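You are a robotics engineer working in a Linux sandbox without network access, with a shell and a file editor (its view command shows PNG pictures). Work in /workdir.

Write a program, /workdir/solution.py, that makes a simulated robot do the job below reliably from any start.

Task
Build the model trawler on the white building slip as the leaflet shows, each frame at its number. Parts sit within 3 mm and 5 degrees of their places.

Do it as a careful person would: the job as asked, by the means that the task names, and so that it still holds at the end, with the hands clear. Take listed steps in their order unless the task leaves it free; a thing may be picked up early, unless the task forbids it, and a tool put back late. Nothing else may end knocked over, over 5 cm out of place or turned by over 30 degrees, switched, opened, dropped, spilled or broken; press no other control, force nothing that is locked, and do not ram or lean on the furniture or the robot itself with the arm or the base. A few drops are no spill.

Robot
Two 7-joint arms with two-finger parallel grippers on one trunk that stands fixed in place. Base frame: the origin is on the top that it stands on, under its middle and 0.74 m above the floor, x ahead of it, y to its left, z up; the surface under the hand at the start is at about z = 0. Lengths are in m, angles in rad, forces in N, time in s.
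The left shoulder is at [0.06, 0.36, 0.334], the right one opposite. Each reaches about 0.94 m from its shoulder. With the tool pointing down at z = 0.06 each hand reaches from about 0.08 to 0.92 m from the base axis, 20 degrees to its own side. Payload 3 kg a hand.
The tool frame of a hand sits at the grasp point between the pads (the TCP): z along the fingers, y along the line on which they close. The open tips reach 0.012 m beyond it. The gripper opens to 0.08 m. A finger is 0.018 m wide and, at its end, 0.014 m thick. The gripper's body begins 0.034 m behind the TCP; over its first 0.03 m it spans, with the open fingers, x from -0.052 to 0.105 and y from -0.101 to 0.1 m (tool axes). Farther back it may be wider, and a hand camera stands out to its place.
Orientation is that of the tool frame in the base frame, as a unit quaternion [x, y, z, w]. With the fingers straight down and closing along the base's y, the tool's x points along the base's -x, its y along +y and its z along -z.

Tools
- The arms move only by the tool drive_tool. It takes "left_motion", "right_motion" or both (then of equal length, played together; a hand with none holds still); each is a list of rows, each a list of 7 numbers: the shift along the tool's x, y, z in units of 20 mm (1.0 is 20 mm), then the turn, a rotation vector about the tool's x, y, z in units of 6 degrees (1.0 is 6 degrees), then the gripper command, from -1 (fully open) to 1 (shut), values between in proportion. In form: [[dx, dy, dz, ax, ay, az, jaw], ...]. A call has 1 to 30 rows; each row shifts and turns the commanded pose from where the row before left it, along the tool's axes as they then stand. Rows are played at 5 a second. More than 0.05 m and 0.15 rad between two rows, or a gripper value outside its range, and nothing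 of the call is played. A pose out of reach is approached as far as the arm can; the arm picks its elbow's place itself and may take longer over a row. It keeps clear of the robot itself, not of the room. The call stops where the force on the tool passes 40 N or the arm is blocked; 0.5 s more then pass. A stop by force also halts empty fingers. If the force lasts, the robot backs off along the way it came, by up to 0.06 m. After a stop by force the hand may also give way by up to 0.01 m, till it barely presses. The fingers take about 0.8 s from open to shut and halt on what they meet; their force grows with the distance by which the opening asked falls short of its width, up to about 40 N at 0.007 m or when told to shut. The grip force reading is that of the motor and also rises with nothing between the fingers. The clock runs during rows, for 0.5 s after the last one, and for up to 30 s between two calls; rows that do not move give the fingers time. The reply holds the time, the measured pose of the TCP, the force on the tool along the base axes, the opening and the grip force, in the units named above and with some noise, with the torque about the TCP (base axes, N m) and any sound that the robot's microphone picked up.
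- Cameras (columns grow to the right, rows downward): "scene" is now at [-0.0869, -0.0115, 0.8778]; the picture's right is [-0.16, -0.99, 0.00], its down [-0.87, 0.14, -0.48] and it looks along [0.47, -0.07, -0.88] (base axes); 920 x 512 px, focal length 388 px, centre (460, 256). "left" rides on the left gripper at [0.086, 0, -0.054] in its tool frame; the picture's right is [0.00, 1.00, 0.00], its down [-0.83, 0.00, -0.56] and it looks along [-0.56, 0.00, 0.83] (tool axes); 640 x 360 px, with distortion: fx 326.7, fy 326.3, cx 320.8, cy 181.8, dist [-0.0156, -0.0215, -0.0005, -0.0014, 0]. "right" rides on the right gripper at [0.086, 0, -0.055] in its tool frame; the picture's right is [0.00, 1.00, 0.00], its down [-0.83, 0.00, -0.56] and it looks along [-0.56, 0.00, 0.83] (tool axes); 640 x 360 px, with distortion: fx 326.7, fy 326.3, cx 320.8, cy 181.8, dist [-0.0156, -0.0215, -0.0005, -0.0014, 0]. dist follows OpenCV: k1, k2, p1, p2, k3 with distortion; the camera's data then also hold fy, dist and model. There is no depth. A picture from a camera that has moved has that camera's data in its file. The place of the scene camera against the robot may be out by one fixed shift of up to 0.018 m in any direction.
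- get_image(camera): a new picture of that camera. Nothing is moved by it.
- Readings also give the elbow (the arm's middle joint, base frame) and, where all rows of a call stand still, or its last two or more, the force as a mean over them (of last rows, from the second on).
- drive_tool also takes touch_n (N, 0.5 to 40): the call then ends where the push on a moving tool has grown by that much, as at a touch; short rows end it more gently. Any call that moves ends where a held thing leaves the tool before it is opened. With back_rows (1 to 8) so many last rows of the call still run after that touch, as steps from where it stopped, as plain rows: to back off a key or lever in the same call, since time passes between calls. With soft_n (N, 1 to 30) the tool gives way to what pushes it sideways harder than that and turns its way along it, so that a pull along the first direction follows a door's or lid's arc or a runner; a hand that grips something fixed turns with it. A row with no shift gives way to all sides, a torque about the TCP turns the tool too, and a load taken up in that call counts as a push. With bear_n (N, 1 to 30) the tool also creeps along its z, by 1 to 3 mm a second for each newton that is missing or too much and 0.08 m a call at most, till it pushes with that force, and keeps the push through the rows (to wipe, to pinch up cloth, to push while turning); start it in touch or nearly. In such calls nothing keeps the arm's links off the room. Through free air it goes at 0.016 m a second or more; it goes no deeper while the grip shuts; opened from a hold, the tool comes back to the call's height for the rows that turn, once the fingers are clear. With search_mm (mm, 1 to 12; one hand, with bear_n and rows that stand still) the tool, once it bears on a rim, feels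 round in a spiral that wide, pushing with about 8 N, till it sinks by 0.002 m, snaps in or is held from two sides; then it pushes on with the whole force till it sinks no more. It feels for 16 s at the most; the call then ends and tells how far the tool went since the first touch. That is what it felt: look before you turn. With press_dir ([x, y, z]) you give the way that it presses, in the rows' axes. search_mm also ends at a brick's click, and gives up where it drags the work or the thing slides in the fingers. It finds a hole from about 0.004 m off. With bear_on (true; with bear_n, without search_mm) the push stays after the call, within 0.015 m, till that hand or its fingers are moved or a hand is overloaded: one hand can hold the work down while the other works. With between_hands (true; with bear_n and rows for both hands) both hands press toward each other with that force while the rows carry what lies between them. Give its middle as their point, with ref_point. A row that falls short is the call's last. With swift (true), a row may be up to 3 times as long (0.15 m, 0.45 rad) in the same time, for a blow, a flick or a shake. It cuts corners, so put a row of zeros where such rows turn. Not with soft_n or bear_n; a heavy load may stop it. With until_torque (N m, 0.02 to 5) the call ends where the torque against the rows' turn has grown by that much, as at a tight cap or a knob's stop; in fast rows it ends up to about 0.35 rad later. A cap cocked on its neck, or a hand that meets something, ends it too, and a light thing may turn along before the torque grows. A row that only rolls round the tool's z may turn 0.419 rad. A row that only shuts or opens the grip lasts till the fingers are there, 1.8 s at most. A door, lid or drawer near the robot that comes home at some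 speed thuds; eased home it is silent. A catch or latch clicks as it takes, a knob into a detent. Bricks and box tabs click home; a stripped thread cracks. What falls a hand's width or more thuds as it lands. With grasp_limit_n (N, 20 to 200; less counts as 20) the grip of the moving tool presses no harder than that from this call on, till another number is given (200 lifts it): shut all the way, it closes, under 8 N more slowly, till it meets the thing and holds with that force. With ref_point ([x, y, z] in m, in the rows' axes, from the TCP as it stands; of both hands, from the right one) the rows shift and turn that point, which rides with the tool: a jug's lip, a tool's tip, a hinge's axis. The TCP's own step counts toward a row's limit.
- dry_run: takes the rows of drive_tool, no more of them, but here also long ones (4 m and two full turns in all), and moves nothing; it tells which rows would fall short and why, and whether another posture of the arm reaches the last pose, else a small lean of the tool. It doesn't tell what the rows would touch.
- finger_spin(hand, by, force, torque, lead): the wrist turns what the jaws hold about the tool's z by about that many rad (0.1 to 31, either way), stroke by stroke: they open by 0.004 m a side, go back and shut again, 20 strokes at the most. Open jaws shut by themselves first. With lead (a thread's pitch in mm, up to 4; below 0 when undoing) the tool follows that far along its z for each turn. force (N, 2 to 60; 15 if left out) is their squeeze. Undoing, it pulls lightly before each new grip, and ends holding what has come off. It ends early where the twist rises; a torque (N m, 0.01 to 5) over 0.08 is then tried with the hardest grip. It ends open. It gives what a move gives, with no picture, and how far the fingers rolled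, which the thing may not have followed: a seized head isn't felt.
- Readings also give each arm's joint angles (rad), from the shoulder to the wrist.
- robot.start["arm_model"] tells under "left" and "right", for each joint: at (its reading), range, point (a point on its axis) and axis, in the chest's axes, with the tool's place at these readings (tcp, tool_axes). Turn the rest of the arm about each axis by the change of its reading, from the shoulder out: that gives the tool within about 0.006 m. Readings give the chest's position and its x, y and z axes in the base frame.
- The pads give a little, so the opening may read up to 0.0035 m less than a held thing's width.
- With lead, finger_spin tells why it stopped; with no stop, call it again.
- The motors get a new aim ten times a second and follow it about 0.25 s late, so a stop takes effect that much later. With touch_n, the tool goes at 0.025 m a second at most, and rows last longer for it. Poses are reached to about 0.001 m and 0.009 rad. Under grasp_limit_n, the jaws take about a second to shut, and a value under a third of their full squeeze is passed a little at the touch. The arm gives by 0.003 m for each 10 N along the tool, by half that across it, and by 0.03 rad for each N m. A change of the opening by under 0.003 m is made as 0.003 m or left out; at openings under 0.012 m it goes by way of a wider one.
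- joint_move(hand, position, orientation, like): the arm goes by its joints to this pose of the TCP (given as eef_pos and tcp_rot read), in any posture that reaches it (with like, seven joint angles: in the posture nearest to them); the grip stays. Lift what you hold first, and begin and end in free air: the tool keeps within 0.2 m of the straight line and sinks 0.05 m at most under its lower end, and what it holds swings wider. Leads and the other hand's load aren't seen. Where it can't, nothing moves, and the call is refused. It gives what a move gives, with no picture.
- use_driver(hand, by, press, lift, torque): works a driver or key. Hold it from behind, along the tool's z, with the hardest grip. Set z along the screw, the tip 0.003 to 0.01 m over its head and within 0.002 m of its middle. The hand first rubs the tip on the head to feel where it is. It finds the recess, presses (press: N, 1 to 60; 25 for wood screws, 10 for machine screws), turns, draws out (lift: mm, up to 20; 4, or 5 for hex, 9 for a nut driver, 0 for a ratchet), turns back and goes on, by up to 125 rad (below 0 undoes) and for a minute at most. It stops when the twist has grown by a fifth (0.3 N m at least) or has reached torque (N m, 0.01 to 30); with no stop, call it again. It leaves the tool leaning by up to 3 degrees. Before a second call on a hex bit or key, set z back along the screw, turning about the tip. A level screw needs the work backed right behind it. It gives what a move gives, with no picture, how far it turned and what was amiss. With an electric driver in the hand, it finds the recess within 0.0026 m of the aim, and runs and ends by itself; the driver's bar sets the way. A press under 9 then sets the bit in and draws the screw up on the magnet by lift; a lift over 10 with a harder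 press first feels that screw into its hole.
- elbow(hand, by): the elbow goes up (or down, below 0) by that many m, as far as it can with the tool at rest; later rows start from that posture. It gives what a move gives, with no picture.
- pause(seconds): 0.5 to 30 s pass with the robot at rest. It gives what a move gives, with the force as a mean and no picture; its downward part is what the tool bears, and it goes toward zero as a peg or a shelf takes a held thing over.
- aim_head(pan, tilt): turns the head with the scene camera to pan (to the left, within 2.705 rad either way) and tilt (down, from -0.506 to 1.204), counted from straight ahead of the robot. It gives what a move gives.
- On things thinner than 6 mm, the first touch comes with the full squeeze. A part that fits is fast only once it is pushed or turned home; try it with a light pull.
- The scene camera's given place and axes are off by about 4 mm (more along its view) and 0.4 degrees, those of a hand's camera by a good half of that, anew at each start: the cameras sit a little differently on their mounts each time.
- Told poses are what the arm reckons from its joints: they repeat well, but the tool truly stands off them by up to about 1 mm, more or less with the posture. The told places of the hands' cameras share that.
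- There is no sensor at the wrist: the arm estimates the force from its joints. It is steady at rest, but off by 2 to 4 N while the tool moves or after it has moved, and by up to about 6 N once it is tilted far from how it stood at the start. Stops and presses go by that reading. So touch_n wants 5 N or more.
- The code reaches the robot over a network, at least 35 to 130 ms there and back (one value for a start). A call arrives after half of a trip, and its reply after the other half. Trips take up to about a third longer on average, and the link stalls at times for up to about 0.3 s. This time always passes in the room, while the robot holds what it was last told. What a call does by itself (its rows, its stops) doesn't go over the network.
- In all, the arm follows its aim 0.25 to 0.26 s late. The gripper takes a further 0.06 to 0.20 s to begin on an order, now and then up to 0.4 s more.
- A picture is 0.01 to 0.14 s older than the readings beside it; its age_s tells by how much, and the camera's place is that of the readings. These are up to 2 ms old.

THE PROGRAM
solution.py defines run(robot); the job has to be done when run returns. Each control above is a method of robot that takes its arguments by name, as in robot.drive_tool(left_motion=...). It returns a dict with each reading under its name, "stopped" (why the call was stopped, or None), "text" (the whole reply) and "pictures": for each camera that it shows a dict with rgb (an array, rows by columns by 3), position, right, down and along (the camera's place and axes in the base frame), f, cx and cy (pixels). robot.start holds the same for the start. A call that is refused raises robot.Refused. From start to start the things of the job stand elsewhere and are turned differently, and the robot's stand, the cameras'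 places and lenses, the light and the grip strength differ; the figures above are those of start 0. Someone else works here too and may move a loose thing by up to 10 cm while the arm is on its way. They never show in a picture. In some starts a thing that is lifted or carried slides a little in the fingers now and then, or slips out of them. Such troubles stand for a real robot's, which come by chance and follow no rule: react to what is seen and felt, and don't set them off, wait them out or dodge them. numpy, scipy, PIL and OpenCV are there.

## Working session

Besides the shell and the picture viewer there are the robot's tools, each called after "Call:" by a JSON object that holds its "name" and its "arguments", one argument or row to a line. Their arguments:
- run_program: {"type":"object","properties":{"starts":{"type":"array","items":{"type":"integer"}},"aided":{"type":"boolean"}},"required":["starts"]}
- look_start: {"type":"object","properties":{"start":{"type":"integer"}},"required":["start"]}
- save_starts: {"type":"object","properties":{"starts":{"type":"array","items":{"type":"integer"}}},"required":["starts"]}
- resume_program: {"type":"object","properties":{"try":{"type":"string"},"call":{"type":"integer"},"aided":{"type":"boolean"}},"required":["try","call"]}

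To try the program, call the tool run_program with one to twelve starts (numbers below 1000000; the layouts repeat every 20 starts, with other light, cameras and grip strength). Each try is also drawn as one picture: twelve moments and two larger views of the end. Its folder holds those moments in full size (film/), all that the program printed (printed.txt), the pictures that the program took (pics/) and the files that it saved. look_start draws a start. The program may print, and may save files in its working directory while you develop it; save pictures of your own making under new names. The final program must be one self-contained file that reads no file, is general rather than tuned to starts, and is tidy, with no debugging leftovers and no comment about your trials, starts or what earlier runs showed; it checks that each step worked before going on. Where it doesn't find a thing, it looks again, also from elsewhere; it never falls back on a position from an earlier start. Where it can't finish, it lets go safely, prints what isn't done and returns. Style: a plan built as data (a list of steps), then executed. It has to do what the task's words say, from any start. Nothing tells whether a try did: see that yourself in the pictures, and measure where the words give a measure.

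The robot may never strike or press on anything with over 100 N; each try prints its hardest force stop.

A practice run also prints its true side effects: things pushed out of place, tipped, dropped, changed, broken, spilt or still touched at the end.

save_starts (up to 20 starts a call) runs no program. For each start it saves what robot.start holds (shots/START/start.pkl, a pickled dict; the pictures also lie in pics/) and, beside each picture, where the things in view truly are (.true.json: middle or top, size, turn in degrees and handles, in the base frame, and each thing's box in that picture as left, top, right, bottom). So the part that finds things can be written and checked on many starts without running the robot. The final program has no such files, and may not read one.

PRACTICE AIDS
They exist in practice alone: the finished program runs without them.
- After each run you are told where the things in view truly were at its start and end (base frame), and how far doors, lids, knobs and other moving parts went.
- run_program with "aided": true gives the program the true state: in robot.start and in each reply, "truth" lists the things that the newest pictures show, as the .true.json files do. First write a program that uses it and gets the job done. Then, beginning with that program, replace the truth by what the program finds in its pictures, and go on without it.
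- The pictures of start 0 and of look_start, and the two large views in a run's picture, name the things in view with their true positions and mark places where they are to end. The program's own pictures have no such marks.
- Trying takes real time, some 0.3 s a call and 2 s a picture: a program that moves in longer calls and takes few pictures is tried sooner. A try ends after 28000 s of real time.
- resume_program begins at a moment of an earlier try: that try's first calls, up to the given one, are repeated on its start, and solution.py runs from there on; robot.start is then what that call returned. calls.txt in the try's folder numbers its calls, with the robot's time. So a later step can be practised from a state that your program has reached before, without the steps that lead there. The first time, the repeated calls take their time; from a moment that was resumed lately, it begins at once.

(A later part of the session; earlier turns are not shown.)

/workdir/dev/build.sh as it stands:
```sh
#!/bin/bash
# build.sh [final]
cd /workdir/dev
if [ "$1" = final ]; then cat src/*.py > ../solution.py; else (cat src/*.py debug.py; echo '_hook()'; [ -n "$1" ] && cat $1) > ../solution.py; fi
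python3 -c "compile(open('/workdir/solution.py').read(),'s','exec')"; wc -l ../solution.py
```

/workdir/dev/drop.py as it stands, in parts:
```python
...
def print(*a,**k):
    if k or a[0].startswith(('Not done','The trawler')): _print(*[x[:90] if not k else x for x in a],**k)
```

Call:
{"name": "run_program", "arguments": {
  "starts": [2000,2001,2002,2003,2004,2005,2006,2007,2008,2009]
}}

```text
start 2000: the program ran to its end; ended at 780 s after 492 calls; force stops 0; side effects: none; picture: runs/050_start2000/film.png
truly, at the start (base frame, m): plywood keel middle [0.269, -0.018, 0.044], turned -90.0 degrees; hull frame middle [0.357, 0.26, 0.042], turned 0.0 degrees; hull frame middle [0.297, -0.28, 0.038], turned 0.0 degrees; hull frame middle [0.477, 0.26, 0.036], turned 0.0 degrees; hull frame middle [0.417, -0.28, 0.036], turned 0.0 degrees; hull frame middle [0.297, 0.26, 0.036], turned 0.0 degrees; hull frame middle [0.357, -0.28, 0.036], turned 0.0 degrees; hull frame middle [0.417, 0.26, 0.037], turned 0.0 degrees; brown stringer middle [0.217, 0.125, 0.02], turned -90.0 degrees; brown stringer middle [0.217, -0.145, 0.02], turned -90.0 degrees; aft deck middle [0.475, 0.09, 0.031], turned -90.0 degrees; fore deck middle [0.475, -0.109, 0.02], turned -90.0 degrees; trawler wheelhouse middle [0.554, -0.275, 0.025], turned 135.0 degrees; trawler mast middle [0.487, -0.325, 0.055], turned -90.0 degrees; leaflet middle [0.644, -0.002, 0.133], turned -89.0 degrees; building slip middle [0.357, 0.0, 0.023], turned -90.0 degrees
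truly, at the end (base frame, m): plywood keel middle [0.357, -0.017, 0.06], turned -90.0 degrees; hull frame middle [0.357, 0.11, 0.068], turned -90.0 degrees; hull frame middle [0.357, 0.07, 0.064], turned -90.0 degrees; hull frame middle [0.357, 0.03, 0.062], turned 90.0 degrees; hull frame middle [0.357, -0.01, 0.062], turned 90.0 degrees; aft deck middle [0.357, 0.067, 0.107], turned -90.0 degrees; fore deck middle [0.357, -0.094, 0.096], turned -90.0 degrees; trawler wheelhouse middle [0.357, 0.05, 0.123], turned -90.0 degrees; trawler mast middle [0.357, -0.113, 0.134], turned 85.0 degrees
seat the fore deck: the fingers met something on their way to the fore deck
seat the fore deck: the fore deck has to be laid down and taken anew
The trawler is built.

start 2001: the program ran to its end; ended at 771 s after 445 calls; force stops 0; side effects: none; picture: runs/050_start2001/film.png
truly, at the start (base frame, m): plywood keel middle [0.269, -0.017, 0.044], turned -90.0 degrees; hull frame middle [0.357, 0.26, 0.042], turned 0.0 degrees; hull frame middle [0.297, -0.28, 0.038], turned 0.0 degrees; hull frame middle [0.477, 0.26, 0.036], turned 0.0 degrees; hull frame middle [0.417, -0.28, 0.036], turned 0.0 degrees; hull frame middle [0.297, 0.26, 0.036], turned 0.0 degrees; hull frame middle [0.357, -0.28, 0.036], turned 0.0 degrees; hull frame middle [0.417, 0.26, 0.037], turned 0.0 degrees; brown stringer middle [0.217, 0.125, 0.02], turned -90.0 degrees; brown stringer middle [0.217, -0.145, 0.02], turned -90.0 degrees; aft deck middle [0.475, 0.09, 0.031], turned -90.0 degrees; fore deck middle [0.475, -0.109, 0.02], turned -90.0 degrees; trawler wheelhouse middle [0.502, -0.277, 0.029], turned -130.0 degrees; trawler mast middle [0.487, -0.325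, 0.055], turned -90.0 degrees; leaflet middle [0.642, -0.01, 0.133], turned -90.0 degrees; building slip middle [0.357, 0.0, 0.023], turned -90.0 degrees
truly, at the end (base frame, m): plywood keel middle [0.357, -0.017, 0.06], turned -90.0 degrees; hull frame middle [0.357, 0.11, 0.068], turned -90.0 degrees; hull frame middle [0.357, 0.07, 0.064], turned 90.0 degrees; hull frame middle [0.357, 0.03, 0.062], turned -90.0 degrees; hull frame middle [0.357, -0.01, 0.062], turned 90.0 degrees; hull frame middle [0.357, -0.05, 0.062], turned -90.0 degrees; hull frame middle [0.357, -0.089, 0.062], turned 90.0 degrees; hull frame middle [0.357, -0.129, 0.063], turned 90.0 degrees; aft deck middle [0.357, 0.067, 0.107], turned -90.0 degrees; fore deck middle [0.357, -0.094, 0.096], turned -90.0 degrees; trawler wheelhouse middle [0.357, 0.049, 0.123], turned -90.0 degrees; trawler mast middle [0.357, -0.113, 0.134], turned 167.0 degrees
The trawler is built.

start 2002: the program ran to its end; ended at 691 s after 433 calls; force stops 0; side effects: none; picture: runs/050_start2002/film.png
truly, at the start (base frame, m): plywood keel middle [0.269, 0.083, 0.044], turned -90.0 degrees; hull frame middle [0.357, 0.36, 0.042], turned 0.0 degrees; hull frame middle [0.297, -0.18, 0.038], turned 0.0 degrees; hull frame middle [0.477, 0.36, 0.036], turned 0.0 degrees; hull frame middle [0.417, -0.18, 0.036], turned 0.0 degrees; hull frame middle [0.297, 0.36, 0.036], turned 0.0 degrees; hull frame middle [0.357, -0.18, 0.036], turned 0.0 degrees; hull frame middle [0.417, 0.36, 0.037], turned 0.0 degrees; brown stringer middle [0.217, 0.225, 0.02], turned -90.0 degrees; brown stringer middle [0.217, -0.045, 0.02], turned -90.0 degrees; aft deck middle [0.475, 0.19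, 0.031], turned -90.0 degrees; fore deck middle [0.475, -0.009, 0.02], turned -90.0 degrees; trawler wheelhouse middle [0.519, -0.308, 0.025], turned 71.0 degrees; trawler mast middle [0.487, -0.225, 0.055], turned -90.0 degrees; leaflet middle [0.642, 0.09, 0.133], turned -90.0 degrees; building slip middle [0.357, 0.1, 0.023], turned -90.0 degrees
truly, at the end (base frame, m): plywood keel middle [0.357, 0.083, 0.06], turned -90.0 degrees; hull frame middle [0.357, 0.21, 0.068], turned -90.0 degrees; hull frame middle [0.357, 0.17, 0.064], turned 90.0 degrees; hull frame middle [0.357, 0.13, 0.062], turned 90.0 degrees; hull frame middle [0.357, 0.09, 0.062], turned 90.0 degrees; hull frame middle [0.356, 0.05, 0.062], turned 90.0 degrees; hull frame middle [0.356, 0.01, 0.062], turned 90.0 degrees; hull frame middle [0.357, -0.03, 0.063], turned 90.0 degrees; brown stringer middle [0.378, 0.11, 0.081], turned -90.0 degrees; aft deck middle [0.357, 0.167, 0.107], turned -90.0 degrees; fore deck middle [0.357, 0.006, 0.096], turned -90.0 degrees; trawler wheelhouse middle [0.357, 0.149, 0.123], turned -90.0 degrees; trawler mast middle [0.357, -0.012, 0.134], turned 11.0 degrees
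seat the wheelhouse: the wheelhouse is not where it was
The trawler is built.

start 2003: the program ran to its end; ended at 742 s after 461 calls; force stops 0; side effects: none; picture: runs/050_start2003/film.png
truly, at the start (base frame, m): plywood keel middle [0.269, 0.083, 0.044], turned -90.0 degrees; hull frame middle [0.357, 0.36, 0.042], turned 0.0 degrees; hull frame middle [0.297, -0.18, 0.038], turned 0.0 degrees; hull frame middle [0.477, 0.36, 0.036], turned 0.0 degrees; hull frame middle [0.417, -0.18, 0.036], turned 0.0 degrees; hull frame middle [0.297, 0.36, 0.036], turned 0.0 degrees; hull frame middle [0.357, -0.18, 0.036], turned 0.0 degrees; hull frame middle [0.417, 0.36, 0.037], turned 0.0 degrees; brown stringer middle [0.217, 0.225, 0.02], turned -90.0 degrees; brown stringer middle [0.217, -0.045, 0.02], turned -90.0 degrees; aft deck middle [0.475, 0.19, 0.031], turned -90.0 degrees; fore deck middle [0.475, -0.009, 0.02], turned -90.0 degrees; trawler wheelhouse middle [0.401, -0.326, 0.02], turned 95.0 degrees; trawler mast middle [0.487, -0.225, 0.055], turned -90.0 degrees; leaflet middle [0.644, 0.106, 0.133], turned -90.0 degrees; building slip middle [0.357, 0.1, 0.023], turned -90.0 degrees
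truly, at the end (base frame, m): plywood keel middle [0.357, 0.082, 0.06], turned -90.0 degrees; hull frame middle [0.356, 0.21, 0.068], turned -90.0 degrees; hull frame middle [0.356, 0.17, 0.064], turned 90.0 degrees; hull frame middle [0.356, 0.13, 0.062], turned -90.0 degrees; hull frame middle [0.356, 0.09, 0.062], turned 90.0 degrees; aft deck middle [0.356, 0.167, 0.107], turned -90.0 degrees; fore deck middle [0.356, 0.005, 0.096], turned -90.0 degrees; trawler wheelhouse middle [0.356, 0.149, 0.123], turned -90.0 degrees; trawler mast middle [0.356, -0.014, 0.134], turned -38.0 degrees
The trawler is built.

start 2004: the program ran to its end; ended at 862 s after 516 calls; force stops 0; side effects: none; picture: runs/050_start2004/film.png
truly, at the start (base frame, m): plywood keel middle [0.269, 0.082, 0.044], turned -90.0 degrees; hull frame middle [0.357, 0.36, 0.042], turned 0.0 degrees; hull frame middle [0.297, -0.18, 0.038], turned 0.0 degrees; hull frame middle [0.477, 0.36, 0.036], turned 0.0 degrees; hull frame middle [0.417, -0.18, 0.036], turned 0.0 degrees; hull frame middle [0.297, 0.36, 0.036], turned 0.0 degrees; hull frame middle [0.357, -0.18, 0.036], turned 0.0 degrees; hull frame middle [0.417, 0.36, 0.037], turned 0.0 degrees; brown stringer middle [0.217, 0.225, 0.02], turned -90.0 degrees; brown stringer middle [0.217, -0.045, 0.02], turned -90.0 degrees; aft deck middle [0.475, 0.19, 0.031], turned -90.0 degrees; fore deck middle [0.475, -0.009, 0.02], turned -90.0 degrees; trawler wheelhouse middle [0.38, -0.303, 0.026], turned 115.0 degrees; trawler mast middle [0.487, -0.225, 0.055], turned -90.0 degrees; leaflet middle [0.642, 0.09, 0.133], turned -90.0 degrees; building slip middle [0.357, 0.1, 0.023], turned -90.0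 degrees
truly, at the end (base frame, m): plywood keel middle [0.357, 0.083, 0.06], turned -90.0 degrees; hull frame middle [0.357, 0.21, 0.068], turned -90.0 degrees; hull frame middle [0.357, 0.17, 0.064], turned 90.0 degrees; hull frame middle [0.357, 0.13, 0.062], turned -90.0 degrees; hull frame middle [0.357, 0.09, 0.062], turned -90.0 degrees; hull frame middle [0.357, 0.05, 0.062], turned -90.0 degrees; hull frame middle [0.357, 0.01, 0.062], turned -90.0 degrees; hull frame middle [0.357, -0.03, 0.063], turned -90.0 degrees; aft deck middle [0.357, 0.167, 0.107], turned -90.0 degrees; fore deck middle [0.357, 0.006, 0.096], turned -90.0 degrees; trawler wheelhouse middle [0.357, 0.149, 0.123], turned -90.0 degrees; trawler mast middle [0.357, -0.013, 0.134], turned 152.0 degrees
seat the frame 4: the frame 4 slipped out of the fingers
seat the wheelhouse: the wheelhouse slipped out of the fingers
The trawler is built.

start 2005: the program ran to its end; ended at 746 s after 449 calls; force stops 0; side effects: none; picture: runs/050_start2005/film.png
truly, at the start (base frame, m): plywood keel middle [0.269, 0.082, 0.044], turned -90.0 degrees; hull frame middle [0.357, 0.36, 0.042], turned 0.0 degrees; hull frame middle [0.297, -0.18, 0.038], turned 0.0 degrees; hull frame middle [0.477, 0.36, 0.036], turned 0.0 degrees; hull frame middle [0.417, -0.18, 0.036], turned 0.0 degrees; hull frame middle [0.297, 0.36, 0.036], turned 0.0 degrees; hull frame middle [0.357, -0.18, 0.036], turned 0.0 degrees; hull frame middle [0.417, 0.36, 0.037], turned 0.0 degrees; brown stringer middle [0.217, 0.225, 0.02], turned -90.0 degrees; brown stringer middle [0.217, -0.045, 0.02], turned -90.0 degrees; aft deck middle [0.475, 0.19, 0.031], turned -90.0 degrees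; fore deck middle [0.475, -0.009, 0.02], turned -90.0 degrees; trawler wheelhouse middle [0.371, -0.287, 0.029], turned 54.0 degrees; trawler mast middle [0.487, -0.225, 0.055], turned -90.0 degrees; leaflet middle [0.644, 0.02, 0.133], turned -90.0 degrees; building slip middle [0.357, 0.1, 0.023], turned -90.0 degrees
truly, at the end (base frame, m): plywood keel middle [0.357, 0.083, 0.06], turned -90.0 degrees; hull frame middle [0.357, 0.09, 0.062], turned 90.0 degrees; aft deck middle [0.357, 0.167, 0.107], turned -90.0 degrees; fore deck middle [0.357, 0.006, 0.096], turned -90.0 degrees; trawler wheelhouse middle [0.357, 0.15, 0.123], turned -90.0 degrees; trawler mast middle [0.357, -0.012, 0.134], turned 147.0 degrees
seat the aft deck: the aft deck is not where it was
The trawler is built.

start 2006: the program ran to its end; ended at 852 s after 502 calls; force stops 0; side effects: none; picture: runs/050_start2006/film.png
truly, at the start (base frame, m): plywood keel middle [0.269, 0.082, 0.044], turned -90.0 degrees; hull frame middle [0.357, 0.36, 0.042], turned 0.0 degrees; hull frame middle [0.297, -0.18, 0.038], turned 0.0 degrees; hull frame middle [0.477, 0.36, 0.036], turned 0.0 degrees; hull frame middle [0.417, -0.18, 0.036], turned 0.0 degrees; hull frame middle [0.297, 0.36, 0.036], turned 0.0 degrees; hull frame middle [0.357, -0.18, 0.036], turned 0.0 degrees; hull frame middle [0.417, 0.36, 0.037], turned 0.0 degrees; brown stringer middle [0.217, 0.225, 0.02], turned -90.0 degrees; brown stringer middle [0.217, -0.045, 0.02], turned -90.0 degrees; aft deck middle [0.475, 0.19, 0.031], turned -90.0 degrees; fore deck middle [0.475, -0.009, 0.02], turned -90.0 degrees; trawler wheelhouse middle [0.466, -0.309, 0.025], turned 140.0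 degrees; trawler mast middle [0.487, -0.225, 0.055], turned -90.0 degrees; leaflet middle [0.642, 0.09, 0.133], turned -90.0 degrees
truly, at the end (base frame, m): plywood keel middle [0.357, 0.083, 0.06], turned -90.0 degrees; hull frame middle [0.357, 0.21, 0.068], turned 90.0 degrees; hull frame middle [0.357, 0.17, 0.064], turned 90.0 degrees; hull frame middle [0.357, 0.13, 0.062], turned -90.0 degrees; hull frame middle [0.357, 0.09, 0.062], turned -89.0 degrees; hull frame middle [0.357, 0.05, 0.062], turned 90.0 degrees; hull frame middle [0.357, 0.01, 0.062], turned 90.0 degrees; hull frame middle [0.357, -0.03, 0.063], turned -90.0 degrees; brown stringer middle [0.378, 0.111, 0.081], turned -90.0 degrees; aft deck middle [0.357, 0.167, 0.107], turned -90.0 degrees; fore deck middle [0.357, 0.006, 0.096], turned -90.0 degrees; trawler wheelhouse middle [0.357, 0.149, 0.123], turned -90.0 degrees; trawler mast middle [0.357, -0.013, 0.134], turned -74.0 degrees
seat the frame 1: the frame 1 slipped out of the fingers
The trawler is built.

start 2007: the program ran to its end; ended at 676 s after 416 calls; force stops 0; side effects: none; picture: runs/050_start2007/film.png
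truly, at the start (base frame, m): plywood keel middle [0.269, 0.082, 0.044], turned -90.0 degrees; hull frame middle [0.357, 0.36, 0.042], turned 0.0 degrees; hull frame middle [0.297, -0.18, 0.038], turned 0.0 degrees; hull frame middle [0.477, 0.36, 0.036], turned 0.0 degrees; hull frame middle [0.417, -0.18, 0.036], turned 0.0 degrees; hull frame middle [0.297, 0.36, 0.036], turned 0.0 degrees; hull frame middle [0.357, -0.18, 0.036], turned 0.0 degrees; hull frame middle [0.417, 0.36, 0.037], turned 0.0 degrees; brown stringer middle [0.217, 0.225, 0.02], turned -90.0 degrees; brown stringer middle [0.217, -0.045, 0.02], turned -90.0 degrees; aft deck middle [0.475, 0.19, 0.031], turned -90.0 degrees; fore deck middle [0.475, -0.009, 0.02], turned -90.0 degrees; trawler wheelhouse middle [0.474, -0.275, 0.029], turned 158.0 degrees; trawler mast middle [0.487, -0.225, 0.055], turned -90.0 degrees; leaflet middle [0.642, 0.09, 0.133], turned -90.0 degrees; building slip middle [0.357, 0.1, 0.023], turned -90.0 degrees
truly, at the end (base frame, m): plywood keel middle [0.357, 0.083, 0.06], turned -90.0 degrees; hull frame middle [0.356, 0.211, 0.068], turned -90.0 degrees; hull frame middle [0.356, 0.171, 0.064], turned 90.0 degrees; hull frame middle [0.356, 0.13, 0.062], turned -90.0 degrees; hull frame middle [0.356, 0.091, 0.062], turned 90.0 degrees; hull frame middle [0.356, 0.05, 0.062], turned 90.0 degrees; hull frame middle [0.356, 0.011, 0.062], turned 90.0 degrees; hull frame middle [0.357, -0.029, 0.063], turned 90.0 degrees; brown stringer middle [0.378, 0.11, 0.081], turned -90.0 degrees; aft deck middle [0.356, 0.168, 0.107], turned -90.0 degrees; fore deck middle [0.357, 0.006, 0.096], turned -90.0 degrees; trawler wheelhouse middle [0.356, 0.15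, 0.123], turned -90.0 degrees; trawler mast middle [0.357, -0.013, 0.134], turned -1.0 degrees
The trawler is built.

start 2008: the program ran to its end; ended at 726 s after 432 calls; force stops 0; side effects: none; picture: runs/050_start2008/film.png
truly, at the start (base frame, m): plywood keel middle [0.269, -0.018, 0.044], turned -90.0 degrees; hull frame middle [0.357, 0.26, 0.042], turned 0.0 degrees; hull frame middle [0.297, -0.28, 0.038], turned 0.0 degrees; hull frame middle [0.477, 0.26, 0.036], turned 0.0 degrees; hull frame middle [0.417, -0.28, 0.036], turned 0.0 degrees; hull frame middle [0.297, 0.26, 0.036], turned 0.0 degrees; hull frame middle [0.357, -0.28, 0.036], turned 0.0 degrees; hull frame middle [0.417, 0.26, 0.037], turned 0.0 degrees; brown stringer middle [0.217, 0.125, 0.02], turned -90.0 degrees; brown stringer middle [0.217, -0.145, 0.02], turned -90.0 degrees; aft deck middle [0.475, 0.09, 0.031], turned -90.0 degrees; fore deck middle [0.475, -0.109, 0.02], turned -90.0 degrees; trawler wheelhouse middle [0.461, -0.262, 0.029], turned -112.0 degrees; trawler mast middle [0.487, -0.325, 0.055], turned -90.0 degrees; leaflet middle [0.642, -0.01, 0.133], turned -90.0 degrees; building slip middle [0.357, 0.0, 0.023], turned -90.0 degrees
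truly, at the end (base frame, m): plywood keel middle [0.356, -0.018, 0.06], turned -90.0 degrees; hull frame middle [0.356, 0.11, 0.068], turned -90.0 degrees; hull frame middle [0.356, 0.07, 0.064], turned 90.0 degrees; hull frame middle [0.356, 0.03, 0.062], turned -90.0 degrees; hull frame middle [0.356, -0.01, 0.062], turned -90.0 degrees; hull frame middle [0.356, -0.05, 0.062], turned 90.0 degrees; hull frame middle [0.356, -0.09, 0.062], turned -90.0 degrees; hull frame middle [0.356, -0.13, 0.063], turned -90.0 degrees; aft deck middle [0.356, 0.067, 0.107], turned -90.0 degrees; fore deck middle [0.356, -0.094, 0.096], turned -90.0 degrees; trawler wheelhouse middle [0.355, 0.049, 0.123], turned -90.0 degrees; trawler mast middle [0.355, -0.113, 0.134], turned 79.0 degrees
The trawler is built.

start 2009: the program ran to its end; ended at 656 s after 410 calls; force stops 1, the hardest at 40 N; side effects: none; picture: runs/050_start2009/film.png
truly, at the start (base frame, m): plywood keel middle [0.269, 0.082, 0.044], turned -90.0 degrees; hull frame middle [0.357, 0.36, 0.042], turned 0.0 degrees; hull frame middle [0.297, -0.18, 0.038], turned 0.0 degrees; hull frame middle [0.477, 0.36, 0.036], turned 0.0 degrees; hull frame middle [0.417, -0.18, 0.036], turned 0.0 degrees; hull frame middle [0.297, 0.36, 0.036], turned 0.0 degrees; hull frame middle [0.357, -0.18, 0.036], turned 0.0 degrees; hull frame middle [0.417, 0.36, 0.037], turned 0.0 degrees; brown stringer middle [0.217, 0.225, 0.02], turned -90.0 degrees; brown stringer middle [0.217, -0.045, 0.02], turned -90.0 degrees; aft deck middle [0.475, 0.19, 0.031], turned -90.0 degrees; fore deck middle [0.475, -0.009, 0.02], turned -90.0 degrees; trawler wheelhouse middle [0.366, -0.275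, 0.029], turned -169.0 degrees; trawler mast middle [0.487, -0.225, 0.055], turned -90.0 degrees; leaflet middle [0.646, 0.073, 0.133], turned -90.0 degrees; building slip middle [0.357, 0.1, 0.023], turned -90.0 degrees
truly, at the end (base frame, m): plywood keel middle [0.357, 0.083, 0.06], turned -90.0 degrees; hull frame middle [0.357, 0.21, 0.068], turned -90.0 degrees; hull frame middle [0.357, 0.17, 0.064], turned 90.0 degrees; hull frame middle [0.357, 0.13, 0.062], turned -90.0 degrees; hull frame middle [0.357, 0.09, 0.062], turned -90.0 degrees; hull frame middle [0.357, 0.05, 0.062], turned -90.0 degrees; hull frame middle [0.357, 0.01, 0.062], turned 90.0 degrees; hull frame middle [0.357, -0.03, 0.063], turned 90.0 degrees; brown stringer middle [0.378, 0.11, 0.081], turned -90.0 degrees; aft deck middle [0.356, 0.167, 0.107], turned -90.0 degrees; fore deck middle [0.357, 0.006, 0.096], turned -90.0 degrees; trawler wheelhouse middle [0.357, 0.149, 0.123], turned -90.0 degrees; trawler mast middle [0.356, -0.013, 0.134], turned -9.0 degrees
The trawler is built.
```

```bash
cd /workdir/runs && ls 050_start2009 050_start2009/film; grep -v "drive_tool$\|joint_move$\|get_image$" 050_start2009/calls.txt | head; ls 050_start2009/pics | head -150 | tr '\n' ' '
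```

```text
050_start2009:
calls.txt
film
film.png
pics
printed.txt
solution.py

050_start2009/film:
00_0s.png
01_24s.png
02_76s.png
03_104s.png
04_134s.png
05_169s.png
06_212s.png
07_268s.png
08_330s.png
09_431s.png
10_533s.png
11_656s.png
000_left.json 000_left.png 000_right.json 000_right.png 000_scene.json 000_scene.png 005_right.json 005_right.png 007_right.json 007_right.png 009_right.json 009_right.png 012_right.json 012_right.png 014_right.json 014_right.png 017_right.json 017_right.png 019_right.json 019_right.png 026_left.json 026_left.png 028_left.json 028_left.png 030_left.json 030_left.png 033_left.json 033_left.png 035_left.json 035_left.png 038_left.json 038_left.png 046_right.json 046_right.png 061_right.json 061_right.png 071_right.json 071_right.png 075_right.json 075_right.png 090_right.json 090_right.png 099_right.json 099_right.png 108_left.json 108_left.png 123_left.json 123_left.png 135_left.json 135_left.png 139_left.json 139_left.png 152_left.json 152_left.png 165_left.json 165_left.png 171_right.json 171_right.png 185_right.json 185_right.png 194_right.json 194_right.png 198_right.json 198_right.png 211_right.json 211_right.png 220_right.json 220_right.png 225_right.json 225_right.png 239_right.json 239_right.png 247_right.json 247_right.png 255_left.json 255_left.png 268_left.json 268_left.png 277_left.json 277_left.png 280_left.json 280_left.png 294_left.json 294_left.png 300_left.json 300_left.png 303_left.json 303_left.png 305_left.json 305_left.png 312_right.json 312_right.png 324_right.json 324_right.png 331_right.json 331_right.png 334_right.json 334_right.png 336_right.json 336_right.png 339_right.json 339_right.png 358_right.json 358_right.png 366_right.json 366_right.png 371_right.json 371_right.png 383_right.json 383_right.png 392_right.json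 392_right.png 395_right.json 395_right.png 410_right.json 410_right.png 419_right.json 419_right.png 422_right.json 422_right.png 437_right.json 437_right.png 445_right.json 445_right.png 448_right.json 448_right.png 450_right.json 450_right.png 452_right.json 452_right.png 
```

View /workdir/runs/050_start2009/film.png

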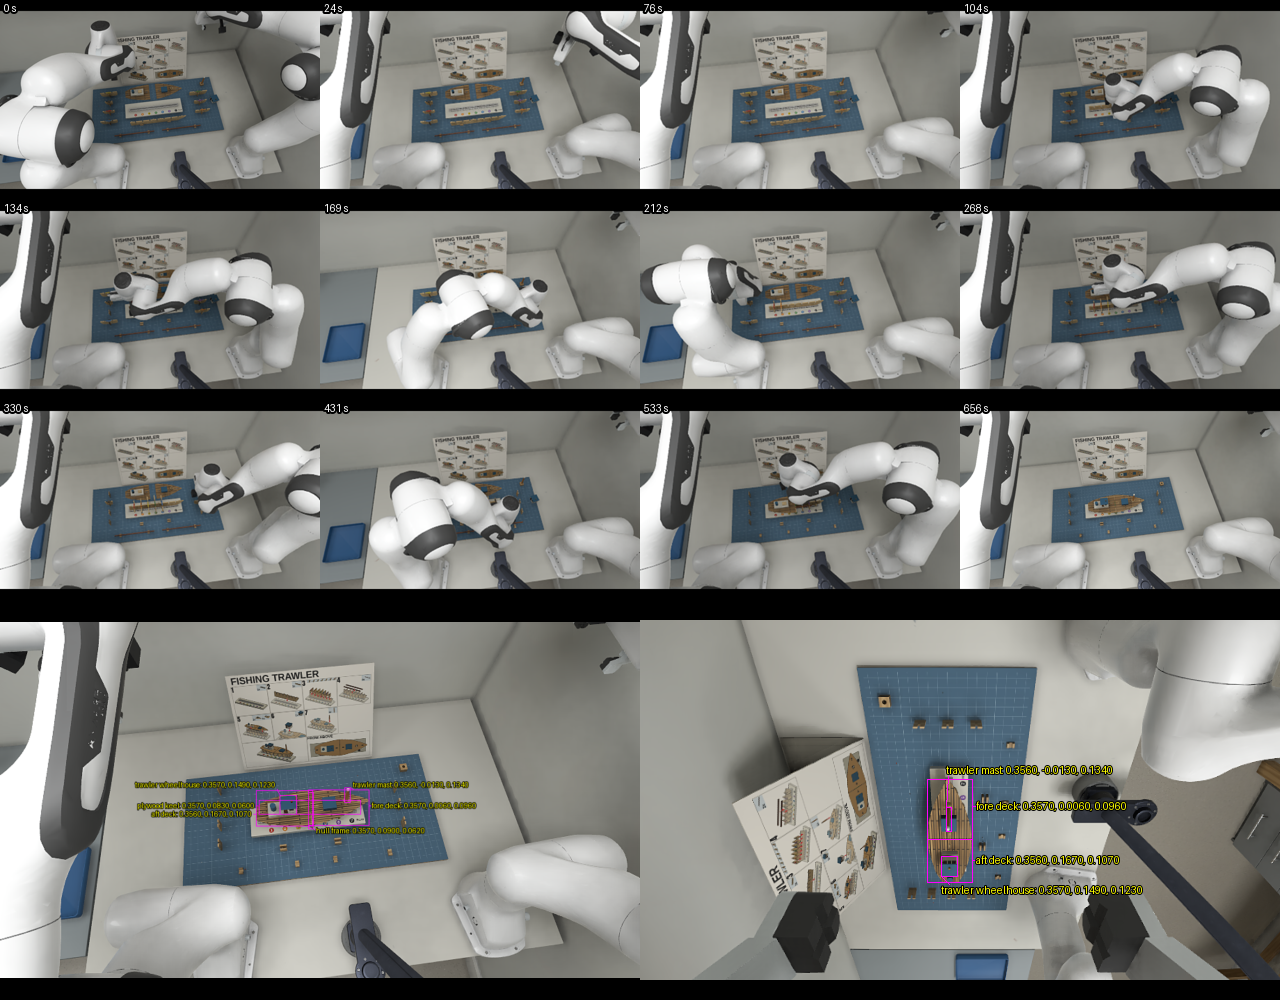

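```bash
cd /workdir/dev && cp ../solution.py final_050.py && ./build.sh; awk '{printf "%s:%.1f%s ", $1, $2-p, substr($4,1,1); p=$2}' ../runs/050_start2009/calls.txt
```

```text
2456 ../solution.py
1:2.5j 2:2.0j 3:2.0j 4:0.0g 5:2.4j 6:0.0g 7:2.6j 8:0.0g 9:2.2j 10:0.1g 11:2.1j 12:0.1g 13:2.9j 14:0.0g 15:3.1j 16:0.0g 17:2.2j 18:2.1j 19:2.2j 20:2.2j 21:0.0g 22:2.3j 23:0.0g 24:2.0j 25:0.0g 26:2.1j 27:0.1g 28:3.1j 29:0.0g 30:3.4j 31:0.0g 32:32.7j 33:1.4j 34:1.9j 35:1.7j 36:1.2d 37:0.0g 38:2.9d 39:1.3d 40:1.2d 41:1.3d 42:1.3d 43:1.3d 44:1.2d 45:1.3d 46:1.0d 47:2.4d 48:1.3j 49:0.1g 50:2.8d 51:2.1d 52:0.7d 53:1.3d 54:1.3d 55:1.1d 56:1.8d 57:0.1g 58:2.5j 59:1.8j 60:1.1d 61:0.1g 62:2.8d 63:1.3d 64:1.4d 65:1.2d 66:0.8d 67:1.3d 68:0.9d 69:1.2d 70:1.0d 71:2.5d 72:3.4j 73:0.0g 74:3.0d 75:3.7d 76:0.8d 77:1.3d 78:1.3d 79:0.9d 80:1.8d 81:0.1g 82:1.8d 83:2.4j 84:3.1j 85:2.1j 86:2.4j 87:1.4d 88:0.0g 89:2.9d 90:1.3d 91:1.3d 92:1.2d 93:1.3d 94:1.3d 95:1.2d 96:1.3d 97:1.0d 98:2.8d 99:2.0j 100:1.5j 101:0.0g 102:3.2d 103:2.7d 104:5.0d 105:0.8d 106:1.1d 107:0.7d 108:1.3d 109:0.8d 110:1.1d 111:2.0d 112:0.1g 113:3.3j 114:1.3d 115:0.0g 116:2.9d 117:0.9d 118:1.3d 119:1.3d 120:1.3d 121:1.2d 122:0.8d 123:1.3d 124:0.9d 125:2.8d 126:2.2j 127:0.1g 128:3.1d 129:3.0d 130:4.9d 131:0.9d 132:1.1d 133:0.8d 134:1.3d 135:1.2d 136:1.0d 137:2.0d 138:0.1g 139:3.0j 140:2.3j 141:2.0j 142:2.1j 143:0.7d 144:0.1g 145:2.8d 146:1.3d 147:1.3d 148:1.2d 149:1.3d 150:1.3d 151:1.3d 152:1.2d 153:1.0d 154:2.8d 155:3.7j 156:0.0g 157:3.4d 158:4.5d 159:0.8d 160:1.3d 161:1.2d 162:1.0d 163:2.0d 164:0.1g 165:4.8j 166:3.8j 167:1.2d 168:0.1g 169:2.8d 170:1.0d 171:1.3d 172:1.2d 173:1.3d 174:1.3d 175:1.3d 176:1.2d 177:1.0d 178:2.8d 179:2.7j 180:0.1g 181:3.3d 182:4.7d 183:0.7d 184:1.3d 185:1.3d 186:1.1d 187:2.0d 188:0.1g 189:2.7j 190:1.5j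 191:1.3d 192:0.1g 193:2.8d 194:1.0d 195:1.3d 196:1.2d 197:1.3d 198:1.3d 199:1.3d 200:1.2d 201:1.0d 202:2.8d 203:1.9j 204:1.6j 205:0.0g 206:3.4d 207:4.6d 208:0.8d 209:1.3d 210:1.2d 211:1.0d 212:2.0d 213:0.1g 214:2.5j 215:1.8j 216:1.4j 217:2.9j 218:2.8j 219:1.2d 220:0.1g 221:2.8d 222:0.8d 223:1.3d 224:1.2d 225:1.3d 226:1.3d 227:1.2d 228:1.2d 229:0.8d 230:2.8d 231:6.0j 232:0.0g 233:3.3d 234:4.5d 235:0.8d 236:1.2d 237:1.3d 238:1.0d 239:1.9d 240:0.1g 241:4.1j 242:1.2d 243:0.1g 244:3.5d 245:0.9d 246:1.3d 247:1.3d 248:1.2d 249:0.8d 250:1.3d 251:1.2d 252:1.0d 253:2.2d 254:1.5j 255:1.3j 256:0.0g 257:2.5d 258:1.7d 259:1.0d 260:1.0d 261:1.8d 262:0.0g 263:1.7j 264:1.4d 265:0.0g 266:2.6j 267:0.1g 268:2.8j 269:2.0j 270:2.2j 271:2.4j 272:1.3d 273:0.0g 274:3.5d 275:1.2d 276:1.3d 277:0.8d 278:1.2d 279:1.3d 280:1.3d 281:1.3d 282:0.9d 283:2.2d 284:2.2j 285:0.0g 286:3.1d 287:1.8d 288:1.1d 289:1.2d 290:1.8d 291:0.0g 292:1.6j 293:1.4d 294:0.0g 295:2.6j 296:0.1g 297:2.8j 298:1.2d 299:0.1g 300:3.1d 301:1.3d 302:1.2d 303:1.3d 304:1.3d 305:1.2d 306:0.8d 307:1.3d 308:1.2d 309:1.3d 310:1.3d 311:0.7d 312:3.0d 313:1.2j 314:1.0j 315:1.1j 316:0.8j 317:0.1g 318:3.8d 319:1.8d 320:0.8d 321:1.2d 322:1.3d 323:1.2d 324:2.0d 325:0.0g 326:3.5j 327:2.6j 328:1.0d 329:0.0g 330:3.5d 331:1.3d 332:1.3d 333:1.2d 334:1.3d 335:1.3d 336:0.7d 337:2.4d 338:1.3j 339:0.9j 340:1.0j 341:0.0g 342:2.8d 343:1.8d 344:0.8d 345:1.3d 346:1.2d 347:0.8d 348:1.8d 349:0.0g 350:4.5j 351:0.9d 352:0.1g 353:3.0d 354:1.3d 355:1.3d 356:1.3d 357:1.2d 358:1.3d 359:1.3d 360:1.3d 361:1.2d 362:1.3d 363:1.3d 364:0.7d 365:2.4d 366:3.3j 367:0.0g 368:3.1d 369:1.8d 370:0.8d 371:1.2d 372:1.3d 373:1.2d 374:1.8d 375:0.0g 376:4.7j 377:1.2d 378:0.1g 379:3.2d 380:1.3d 381:1.3d 382:0.9d 383:1.3d 384:1.3d 385:1.3d 386:0.9d 387:1.3d 388:0.8d 389:0.7d 390:2.4d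 391:2.2j 392:0.0g 393:2.4d 394:2.2d 395:0.9d 396:1.3d 397:1.3d 398:1.1d 399:1.8d 400:0.1g 401:1.9j 402:1.1d 403:0.1g 404:2.8j 405:0.0g 406:2.6j 407:0.0g 408:4.5j 409:3.0j 410:2.0j 
```

Call:
{"name": "run_program", "arguments": {
  "starts": [2009],
  "aided": true
}}

```text
start 2009: the program ran to its end; ended at 654 s after 411 calls; force stops 0; side effects: none; picture: runs/051_start2009/film.png
truly, at the start (base frame, m): plywood keel middle [0.269, 0.082, 0.044], turned -90.0 degrees; hull frame middle [0.357, 0.36, 0.042], turned 0.0 degrees; hull frame middle [0.297, -0.18, 0.038], turned 0.0 degrees; hull frame middle [0.477, 0.36, 0.036], turned 0.0 degrees; hull frame middle [0.417, -0.18, 0.036], turned 0.0 degrees; hull frame middle [0.297, 0.36, 0.036], turned 0.0 degrees; hull frame middle [0.357, -0.18, 0.036], turned 0.0 degrees; hull frame middle [0.417, 0.36, 0.037], turned 0.0 degrees; brown stringer middle [0.217, 0.225, 0.02], turned -90.0 degrees; brown stringer middle [0.217, -0.045, 0.02], turned -90.0 degrees; aft deck middle [0.475, 0.19, 0.031], turned -90.0 degrees; fore deck middle [0.475, -0.009, 0.02], turned -90.0 degrees; trawler wheelhouse middle [0.366, -0.275, 0.029], turned -169.0 degrees; trawler mast middle [0.487, -0.225, 0.055], turned -90.0 degrees; leaflet middle [0.646, 0.073, 0.133], turned -90.0 degrees; building slip middle [0.357, 0.1, 0.023], turned -90.0 degrees
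truly, at the end (base frame, m): plywood keel middle [0.357, 0.083, 0.06], turned -90.0 degrees; hull frame middle [0.357, 0.21, 0.068], turned -90.0 degrees; hull frame middle [0.357, 0.171, 0.064], turned 90.0 degrees; hull frame middle [0.357, 0.13, 0.062], turned -90.0 degrees; hull frame middle [0.356, 0.09, 0.062], turned -91.0 degrees; hull frame middle [0.356, 0.05, 0.062], turned -90.0 degrees; hull frame middle [0.356, 0.011, 0.062], turned 90.0 degrees; hull frame middle [0.356, -0.03, 0.063], turned 90.0 degrees; brown stringer middle [0.378, 0.109, 0.081], turned -90.0 degrees; aft deck middle [0.356, 0.167, 0.107], turned -90.0 degrees; fore deck middle [0.356, 0.006, 0.096], turned -90.0 degrees; trawler wheelhouse middle [0.356, 0.149, 0.123], turned -90.0 degrees; trawler mast middle [0.356, -0.012, 0.134], turned 166.0 degrees
The trawler is built.
```

```bash
cd /workdir/runs && python3 - <<'EOF'
import difflib
def rd(r):
    o=[];p=0
    for l in open(r+'/calls.txt'):
        a=l.split(); o.append((int(a[0]),round(float(a[1])-p,1),a[3][0])); p=float(a[1])
    return o
A,B=rd('050_start2009'),rd('051_start2009')
for op,a0,a1,b0,b1 in difflib.SequenceMatcher(None,[x[2] for x in A],[x[2] for x in B],autojunk=False).get_opcodes():
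    if op!='equal': print(op,A[a0:a1],B[b0:b1])
    else:
        for a,b in zip(A[a0:a1],B[b0:b1]):
            if abs(a[1]-b[1])>0.65: print('  ',a,b)
EOF
cat > /workdir/solution.py <<'EOF'
def run(robot):
    print(robot.start.get("stopped"), [l for l in robot.start["text"].split("\n") if "stop" in l])
EOF
```

```text
delete [(82, 1.8, 'd')] []
   (83, 2.4, 'j') (82, 3.3, 'j')
   (103, 2.7, 'd') (102, 4.3, 'd')
   (104, 5.0, 'd') (103, 0.7, 'd')
   (108, 1.3, 'd') (107, 2.0, 'd')
delete [(109, 0.8, 'd'), (110, 1.1, 'd'), (111, 2.0, 'd')] []
delete [(128, 3.1, 'd'), (129, 3.0, 'd'), (130, 4.9, 'd')] []
   (131, 0.9, 'd') (124, 3.3, 'd')
   (132, 1.1, 'd') (125, 4.5, 'd')
   (261, 1.8, 'd') (254, 0.9, 'd')
insert [] [(255, 1.0, 'd'), (256, 1.8, 'd')]
   (284, 2.2, 'j') (279, 1.4, 'j')
   (286, 3.1, 'd') (281, 2.3, 'd')
   (366, 3.3, 'j') (361, 2.5, 'j')
   (368, 3.1, 'd') (363, 2.2, 'd')
   (376, 4.7, 'j') (371, 1.8, 'j')
insert [] [(372, 0.1, 'g'), (373, 2.8, 'j'), (374, 0.0, 'g'), (375, 4.5, 'j'), (376, 0.0, 'g'), (377, 5.1, 'j')]
   (391, 2.2, 'j') (392, 4.2, 'j')
```

Call:
{"name": "resume_program", "arguments": {
  "try": "050_start2009",
  "call": 130
}}

```text
start 2009: the program ran to its end; ended at 230 s after 0 calls; force stops 0; side effects: trawler frame3 is still touched; picture: runs/052_start2009/film.png
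truly, at the start (base frame, m): plywood keel middle [0.269, 0.082, 0.044], turned -90.0 degrees; hull frame middle [0.357, 0.36, 0.042], turned 0.0 degrees; hull frame middle [0.297, -0.18, 0.038], turned 0.0 degrees; hull frame middle [0.477, 0.36, 0.036], turned 0.0 degrees; hull frame middle [0.417, -0.18, 0.036], turned 0.0 degrees; hull frame middle [0.297, 0.36, 0.036], turned 0.0 degrees; hull frame middle [0.357, -0.18, 0.036], turned 0.0 degrees; hull frame middle [0.417, 0.36, 0.037], turned 0.0 degrees; brown stringer middle [0.217, 0.225, 0.02], turned -90.0 degrees; brown stringer middle [0.217, -0.045, 0.02], turned -90.0 degrees; aft deck middle [0.475, 0.19, 0.031], turned -90.0 degrees; fore deck middle [0.475, -0.009, 0.02], turned -90.0 degrees; trawler wheelhouse middle [0.366, -0.275, 0.029], turned -169.0 degrees; trawler mast middle [0.487, -0.225, 0.055], turned -90.0 degrees; leaflet middle [0.646, 0.073, 0.133], turned -90.0 degrees; building slip middle [0.357, 0.1, 0.023], turned -90.0 degrees
truly, at the end (base frame, m): plywood keel middle [0.357, 0.083, 0.06], turned -90.0 degrees; hull frame middle [0.357, 0.21, 0.068], turned -91.0 degrees; hull frame middle [0.357, 0.171, 0.064], turned 90.0 degrees; hull frame middle [0.357, 0.13, 0.062], turned -90.0 degrees; hull frame middle [0.417, -0.18, 0.036], turned 0.0 degrees; hull frame middle [0.297, 0.36, 0.036], turned 0.0 degrees; hull frame middle [0.357, -0.18, 0.036], turned 0.0 degrees; brown stringer middle [0.217, 0.225, 0.02], turned -90.0 degrees; brown stringer middle [0.217, -0.045, 0.02], turned -90.0 degrees; aft deck middle [0.475, 0.19, 0.031], turned -90.0 degrees; fore deck middle [0.475, -0.009, 0.02], turned -90.0 degrees; trawler wheelhouse middle [0.366, -0.275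, 0.029], turned -169.0 degrees; trawler mast middle [0.487, -0.225, 0.055], turned -90.0 degrees; building slip middle [0.357, 0.1, 0.023], turned -90.0 degrees; trawler kit board middle [0.357, 0.09, 0.025], turned -90.0 degrees; leaflet middle [0.646, 0.073, 0.133], turned -90.0 degrees
stopped in row 2 (left hand): it sank and bears again, or is held from two sides; the commanded pose is now the measured one ['stopped in row 2 (left hand): it sank and bears again, or is held from two sides; the commanded pose is now the measured one']
```

Call:
{"name": "resume_program", "arguments": {
  "try": "050_start2009",
  "call": 296
}}

```text
start 2009: the program ran to its end; ended at 490 s after 0 calls; force stops 1, the hardest at 40 N; side effects: none; picture: runs/053_start2009/film.png
truly, at the start (base frame, m): plywood keel middle [0.269, 0.082, 0.044], turned -90.0 degrees; hull frame middle [0.357, 0.36, 0.042], turned 0.0 degrees; hull frame middle [0.297, -0.18, 0.038], turned 0.0 degrees; hull frame middle [0.477, 0.36, 0.036], turned 0.0 degrees; hull frame middle [0.417, -0.18, 0.036], turned 0.0 degrees; hull frame middle [0.297, 0.36, 0.036], turned 0.0 degrees; hull frame middle [0.357, -0.18, 0.036], turned 0.0 degrees; hull frame middle [0.417, 0.36, 0.037], turned 0.0 degrees; brown stringer middle [0.217, 0.225, 0.02], turned -90.0 degrees; brown stringer middle [0.217, -0.045, 0.02], turned -90.0 degrees; aft deck middle [0.475, 0.19, 0.031], turned -90.0 degrees; fore deck middle [0.475, -0.009, 0.02], turned -90.0 degrees; trawler wheelhouse middle [0.366, -0.275, 0.029], turned -169.0 degrees; trawler mast middle [0.487, -0.225, 0.055], turned -90.0 degrees; leaflet middle [0.646, 0.073, 0.133], turned -90.0 degrees; building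 slip middle [0.357, 0.1, 0.023], turned -90.0 degrees
truly, at the end (base frame, m): plywood keel middle [0.357, 0.083, 0.06], turned -90.0 degrees; hull frame middle [0.357, 0.21, 0.068], turned -90.0 degrees; hull frame middle [0.357, 0.17, 0.064], turned 90.0 degrees; hull frame middle [0.357, 0.13, 0.062], turned -90.0 degrees; hull frame middle [0.357, 0.09, 0.062], turned -90.0 degrees; hull frame middle [0.357, 0.05, 0.062], turned -90.0 degrees; hull frame middle [0.357, 0.01, 0.062], turned 90.0 degrees; hull frame middle [0.357, -0.03, 0.063], turned 90.0 degrees; brown stringer middle [0.336, 0.11, 0.081], turned -90.0 degrees; brown stringer middle [0.378, 0.11, 0.081], turned -90.0 degrees; aft deck middle [0.475, 0.19, 0.031], turned -90.0 degrees; fore deck middle [0.475, -0.009, 0.02], turned -90.0 degrees; trawler wheelhouse middle [0.366, -0.275, 0.029], turned -169.0 degrees; building slip middle [0.357, 0.1, 0.023], turned -90.0 degrees; trawler kit board middle [0.357, 0.09, 0.025], turned -90.0 degrees; leaflet middle [0.646, 0.073, 0.133], turned -90.0 degrees
None []
```

Call:
{"name": "resume_program", "arguments": {
  "try": "050_start2009",
  "call": 257
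}}

```text
start 2009: the program ran to its end; ended at 436 s after 0 calls; force stops 1, the hardest at 40 N; side effects: trawler stringer1 is still touched; picture: runs/054_start2009/film.png
truly, at the start (base frame, m): plywood keel middle [0.269, 0.082, 0.044], turned -90.0 degrees; hull frame middle [0.357, 0.36, 0.042], turned 0.0 degrees; hull frame middle [0.297, -0.18, 0.038], turned 0.0 degrees; hull frame middle [0.477, 0.36, 0.036], turned 0.0 degrees; hull frame middle [0.417, -0.18, 0.036], turned 0.0 degrees; hull frame middle [0.297, 0.36, 0.036], turned 0.0 degrees; hull frame middle [0.357, -0.18, 0.036], turned 0.0 degrees; hull frame middle [0.417, 0.36, 0.037], turned 0.0 degrees; brown stringer middle [0.217, 0.225, 0.02], turned -90.0 degrees; brown stringer middle [0.217, -0.045, 0.02], turned -90.0 degrees; aft deck middle [0.475, 0.19, 0.031], turned -90.0 degrees; fore deck middle [0.475, -0.009, 0.02], turned -90.0 degrees; trawler wheelhouse middle [0.366, -0.275, 0.029], turned -169.0 degrees; trawler mast middle [0.487, -0.225, 0.055], turned -90.0 degrees; leaflet middle [0.646, 0.073, 0.133], turned -90.0 degrees; building slip middle [0.357, 0.1, 0.023], turned -90.0 degrees
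truly, at the end (base frame, m): plywood keel middle [0.357, 0.083, 0.06], turned -90.0 degrees; hull frame middle [0.357, 0.21, 0.068], turned -91.0 degrees; hull frame middle [0.357, 0.17, 0.064], turned 90.0 degrees; hull frame middle [0.357, 0.13, 0.062], turned -90.0 degrees; hull frame middle [0.357, 0.09, 0.062], turned -90.0 degrees; hull frame middle [0.357, 0.05, 0.062], turned -90.0 degrees; hull frame middle [0.357, 0.01, 0.062], turned 90.0 degrees; hull frame middle [0.357, -0.03, 0.063], turned 90.0 degrees; brown stringer middle [0.217, 0.225, 0.02], turned -90.0 degrees; brown stringer middle [0.378, 0.111, 0.096], turned -90.0 degrees; aft deck middle [0.475, 0.19, 0.031], turned -90.0 degrees; fore deck middle [0.475, -0.009, 0.02], turned -90.0 degrees; trawler wheelhouse middle [0.366, -0.275, 0.029], turned -169.0 degrees; trawler mast middle [0.487, -0.225, 0.055], turned -90.0 degrees; building slip middle [0.357, 0.1, 0.023], turned -90.0 degrees; trawler kit board middle [0.357, 0.09, 0.025], turned -90.0 degrees
None ['stops so far: 1, the hardest at 40 N']
```

Call:
{"name": "resume_program", "arguments": {
  "try": "050_start2009",
  "call": 229
}}

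```text
start 2009: the program ran to its end; ended at 388 s after 0 calls; force stops 1, the hardest at 40 N; side effects: trawler frame7 is still touched; picture: runs/055_start2009/film.png
truly, at the start (base frame, m): plywood keel middle [0.269, 0.082, 0.044], turned -90.0 degrees; hull frame middle [0.357, 0.36, 0.042], turned 0.0 degrees; hull frame middle [0.297, -0.18, 0.038], turned 0.0 degrees; hull frame middle [0.477, 0.36, 0.036], turned 0.0 degrees; hull frame middle [0.417, -0.18, 0.036], turned 0.0 degrees; hull frame middle [0.297, 0.36, 0.036], turned 0.0 degrees; hull frame middle [0.357, -0.18, 0.036], turned 0.0 degrees; hull frame middle [0.417, 0.36, 0.037], turned 0.0 degrees; brown stringer middle [0.217, 0.225, 0.02], turned -90.0 degrees; brown stringer middle [0.217, -0.045, 0.02], turned -90.0 degrees; aft deck middle [0.475, 0.19, 0.031], turned -90.0 degrees; fore deck middle [0.475, -0.009, 0.02], turned -90.0 degrees; trawler wheelhouse middle [0.366, -0.275, 0.029], turned -169.0 degrees; trawler mast middle [0.487, -0.225, 0.055], turned -90.0 degrees; leaflet middle [0.646, 0.073, 0.133], turned -90.0 degrees; building slip middle [0.357, 0.1, 0.023], turned -90.0 degrees
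truly, at the end (base frame, m): plywood keel middle [0.357, 0.082, 0.06], turned -90.0 degrees; hull frame middle [0.357, 0.21, 0.068], turned -91.0 degrees; hull frame middle [0.357, 0.17, 0.064], turned 90.0 degrees; hull frame middle [0.357, 0.13, 0.062], turned -90.0 degrees; hull frame middle [0.357, 0.09, 0.062], turned -90.0 degrees; hull frame middle [0.357, 0.05, 0.062], turned -90.0 degrees; hull frame middle [0.357, 0.01, 0.062], turned 90.0 degrees; brown stringer middle [0.217, 0.225, 0.02], turned -90.0 degrees; brown stringer middle [0.217, -0.045, 0.02], turned -90.0 degrees; aft deck middle [0.475, 0.19, 0.031], turned -90.0 degrees; fore deck middle [0.475, -0.009, 0.02], turned -90.0 degrees; trawler wheelhouse middle [0.366, -0.275, 0.029], turned -169.0 degrees; trawler mast middle [0.487, -0.225, 0.055], turned -90.0 degrees; building slip middle [0.357, 0.1, 0.023], turned -90.0 degrees; trawler kit board middle [0.357, 0.09, 0.025], turned -90.0 degrees; leaflet middle [0.646, 0.073, 0.133], turned -90.0 degrees
stopped in row 1 (left hand): the force on the tool passed its limit at 40 N (the readings are from after the stop); the commanded pose is now the measured one ['stops so far: 1, the hardest at 40 N', 'stopped in row 1 (left hand): the force on the tool passed its limit at 40 N (the readings are from after the stop); the commanded pose is now the measured one']
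```

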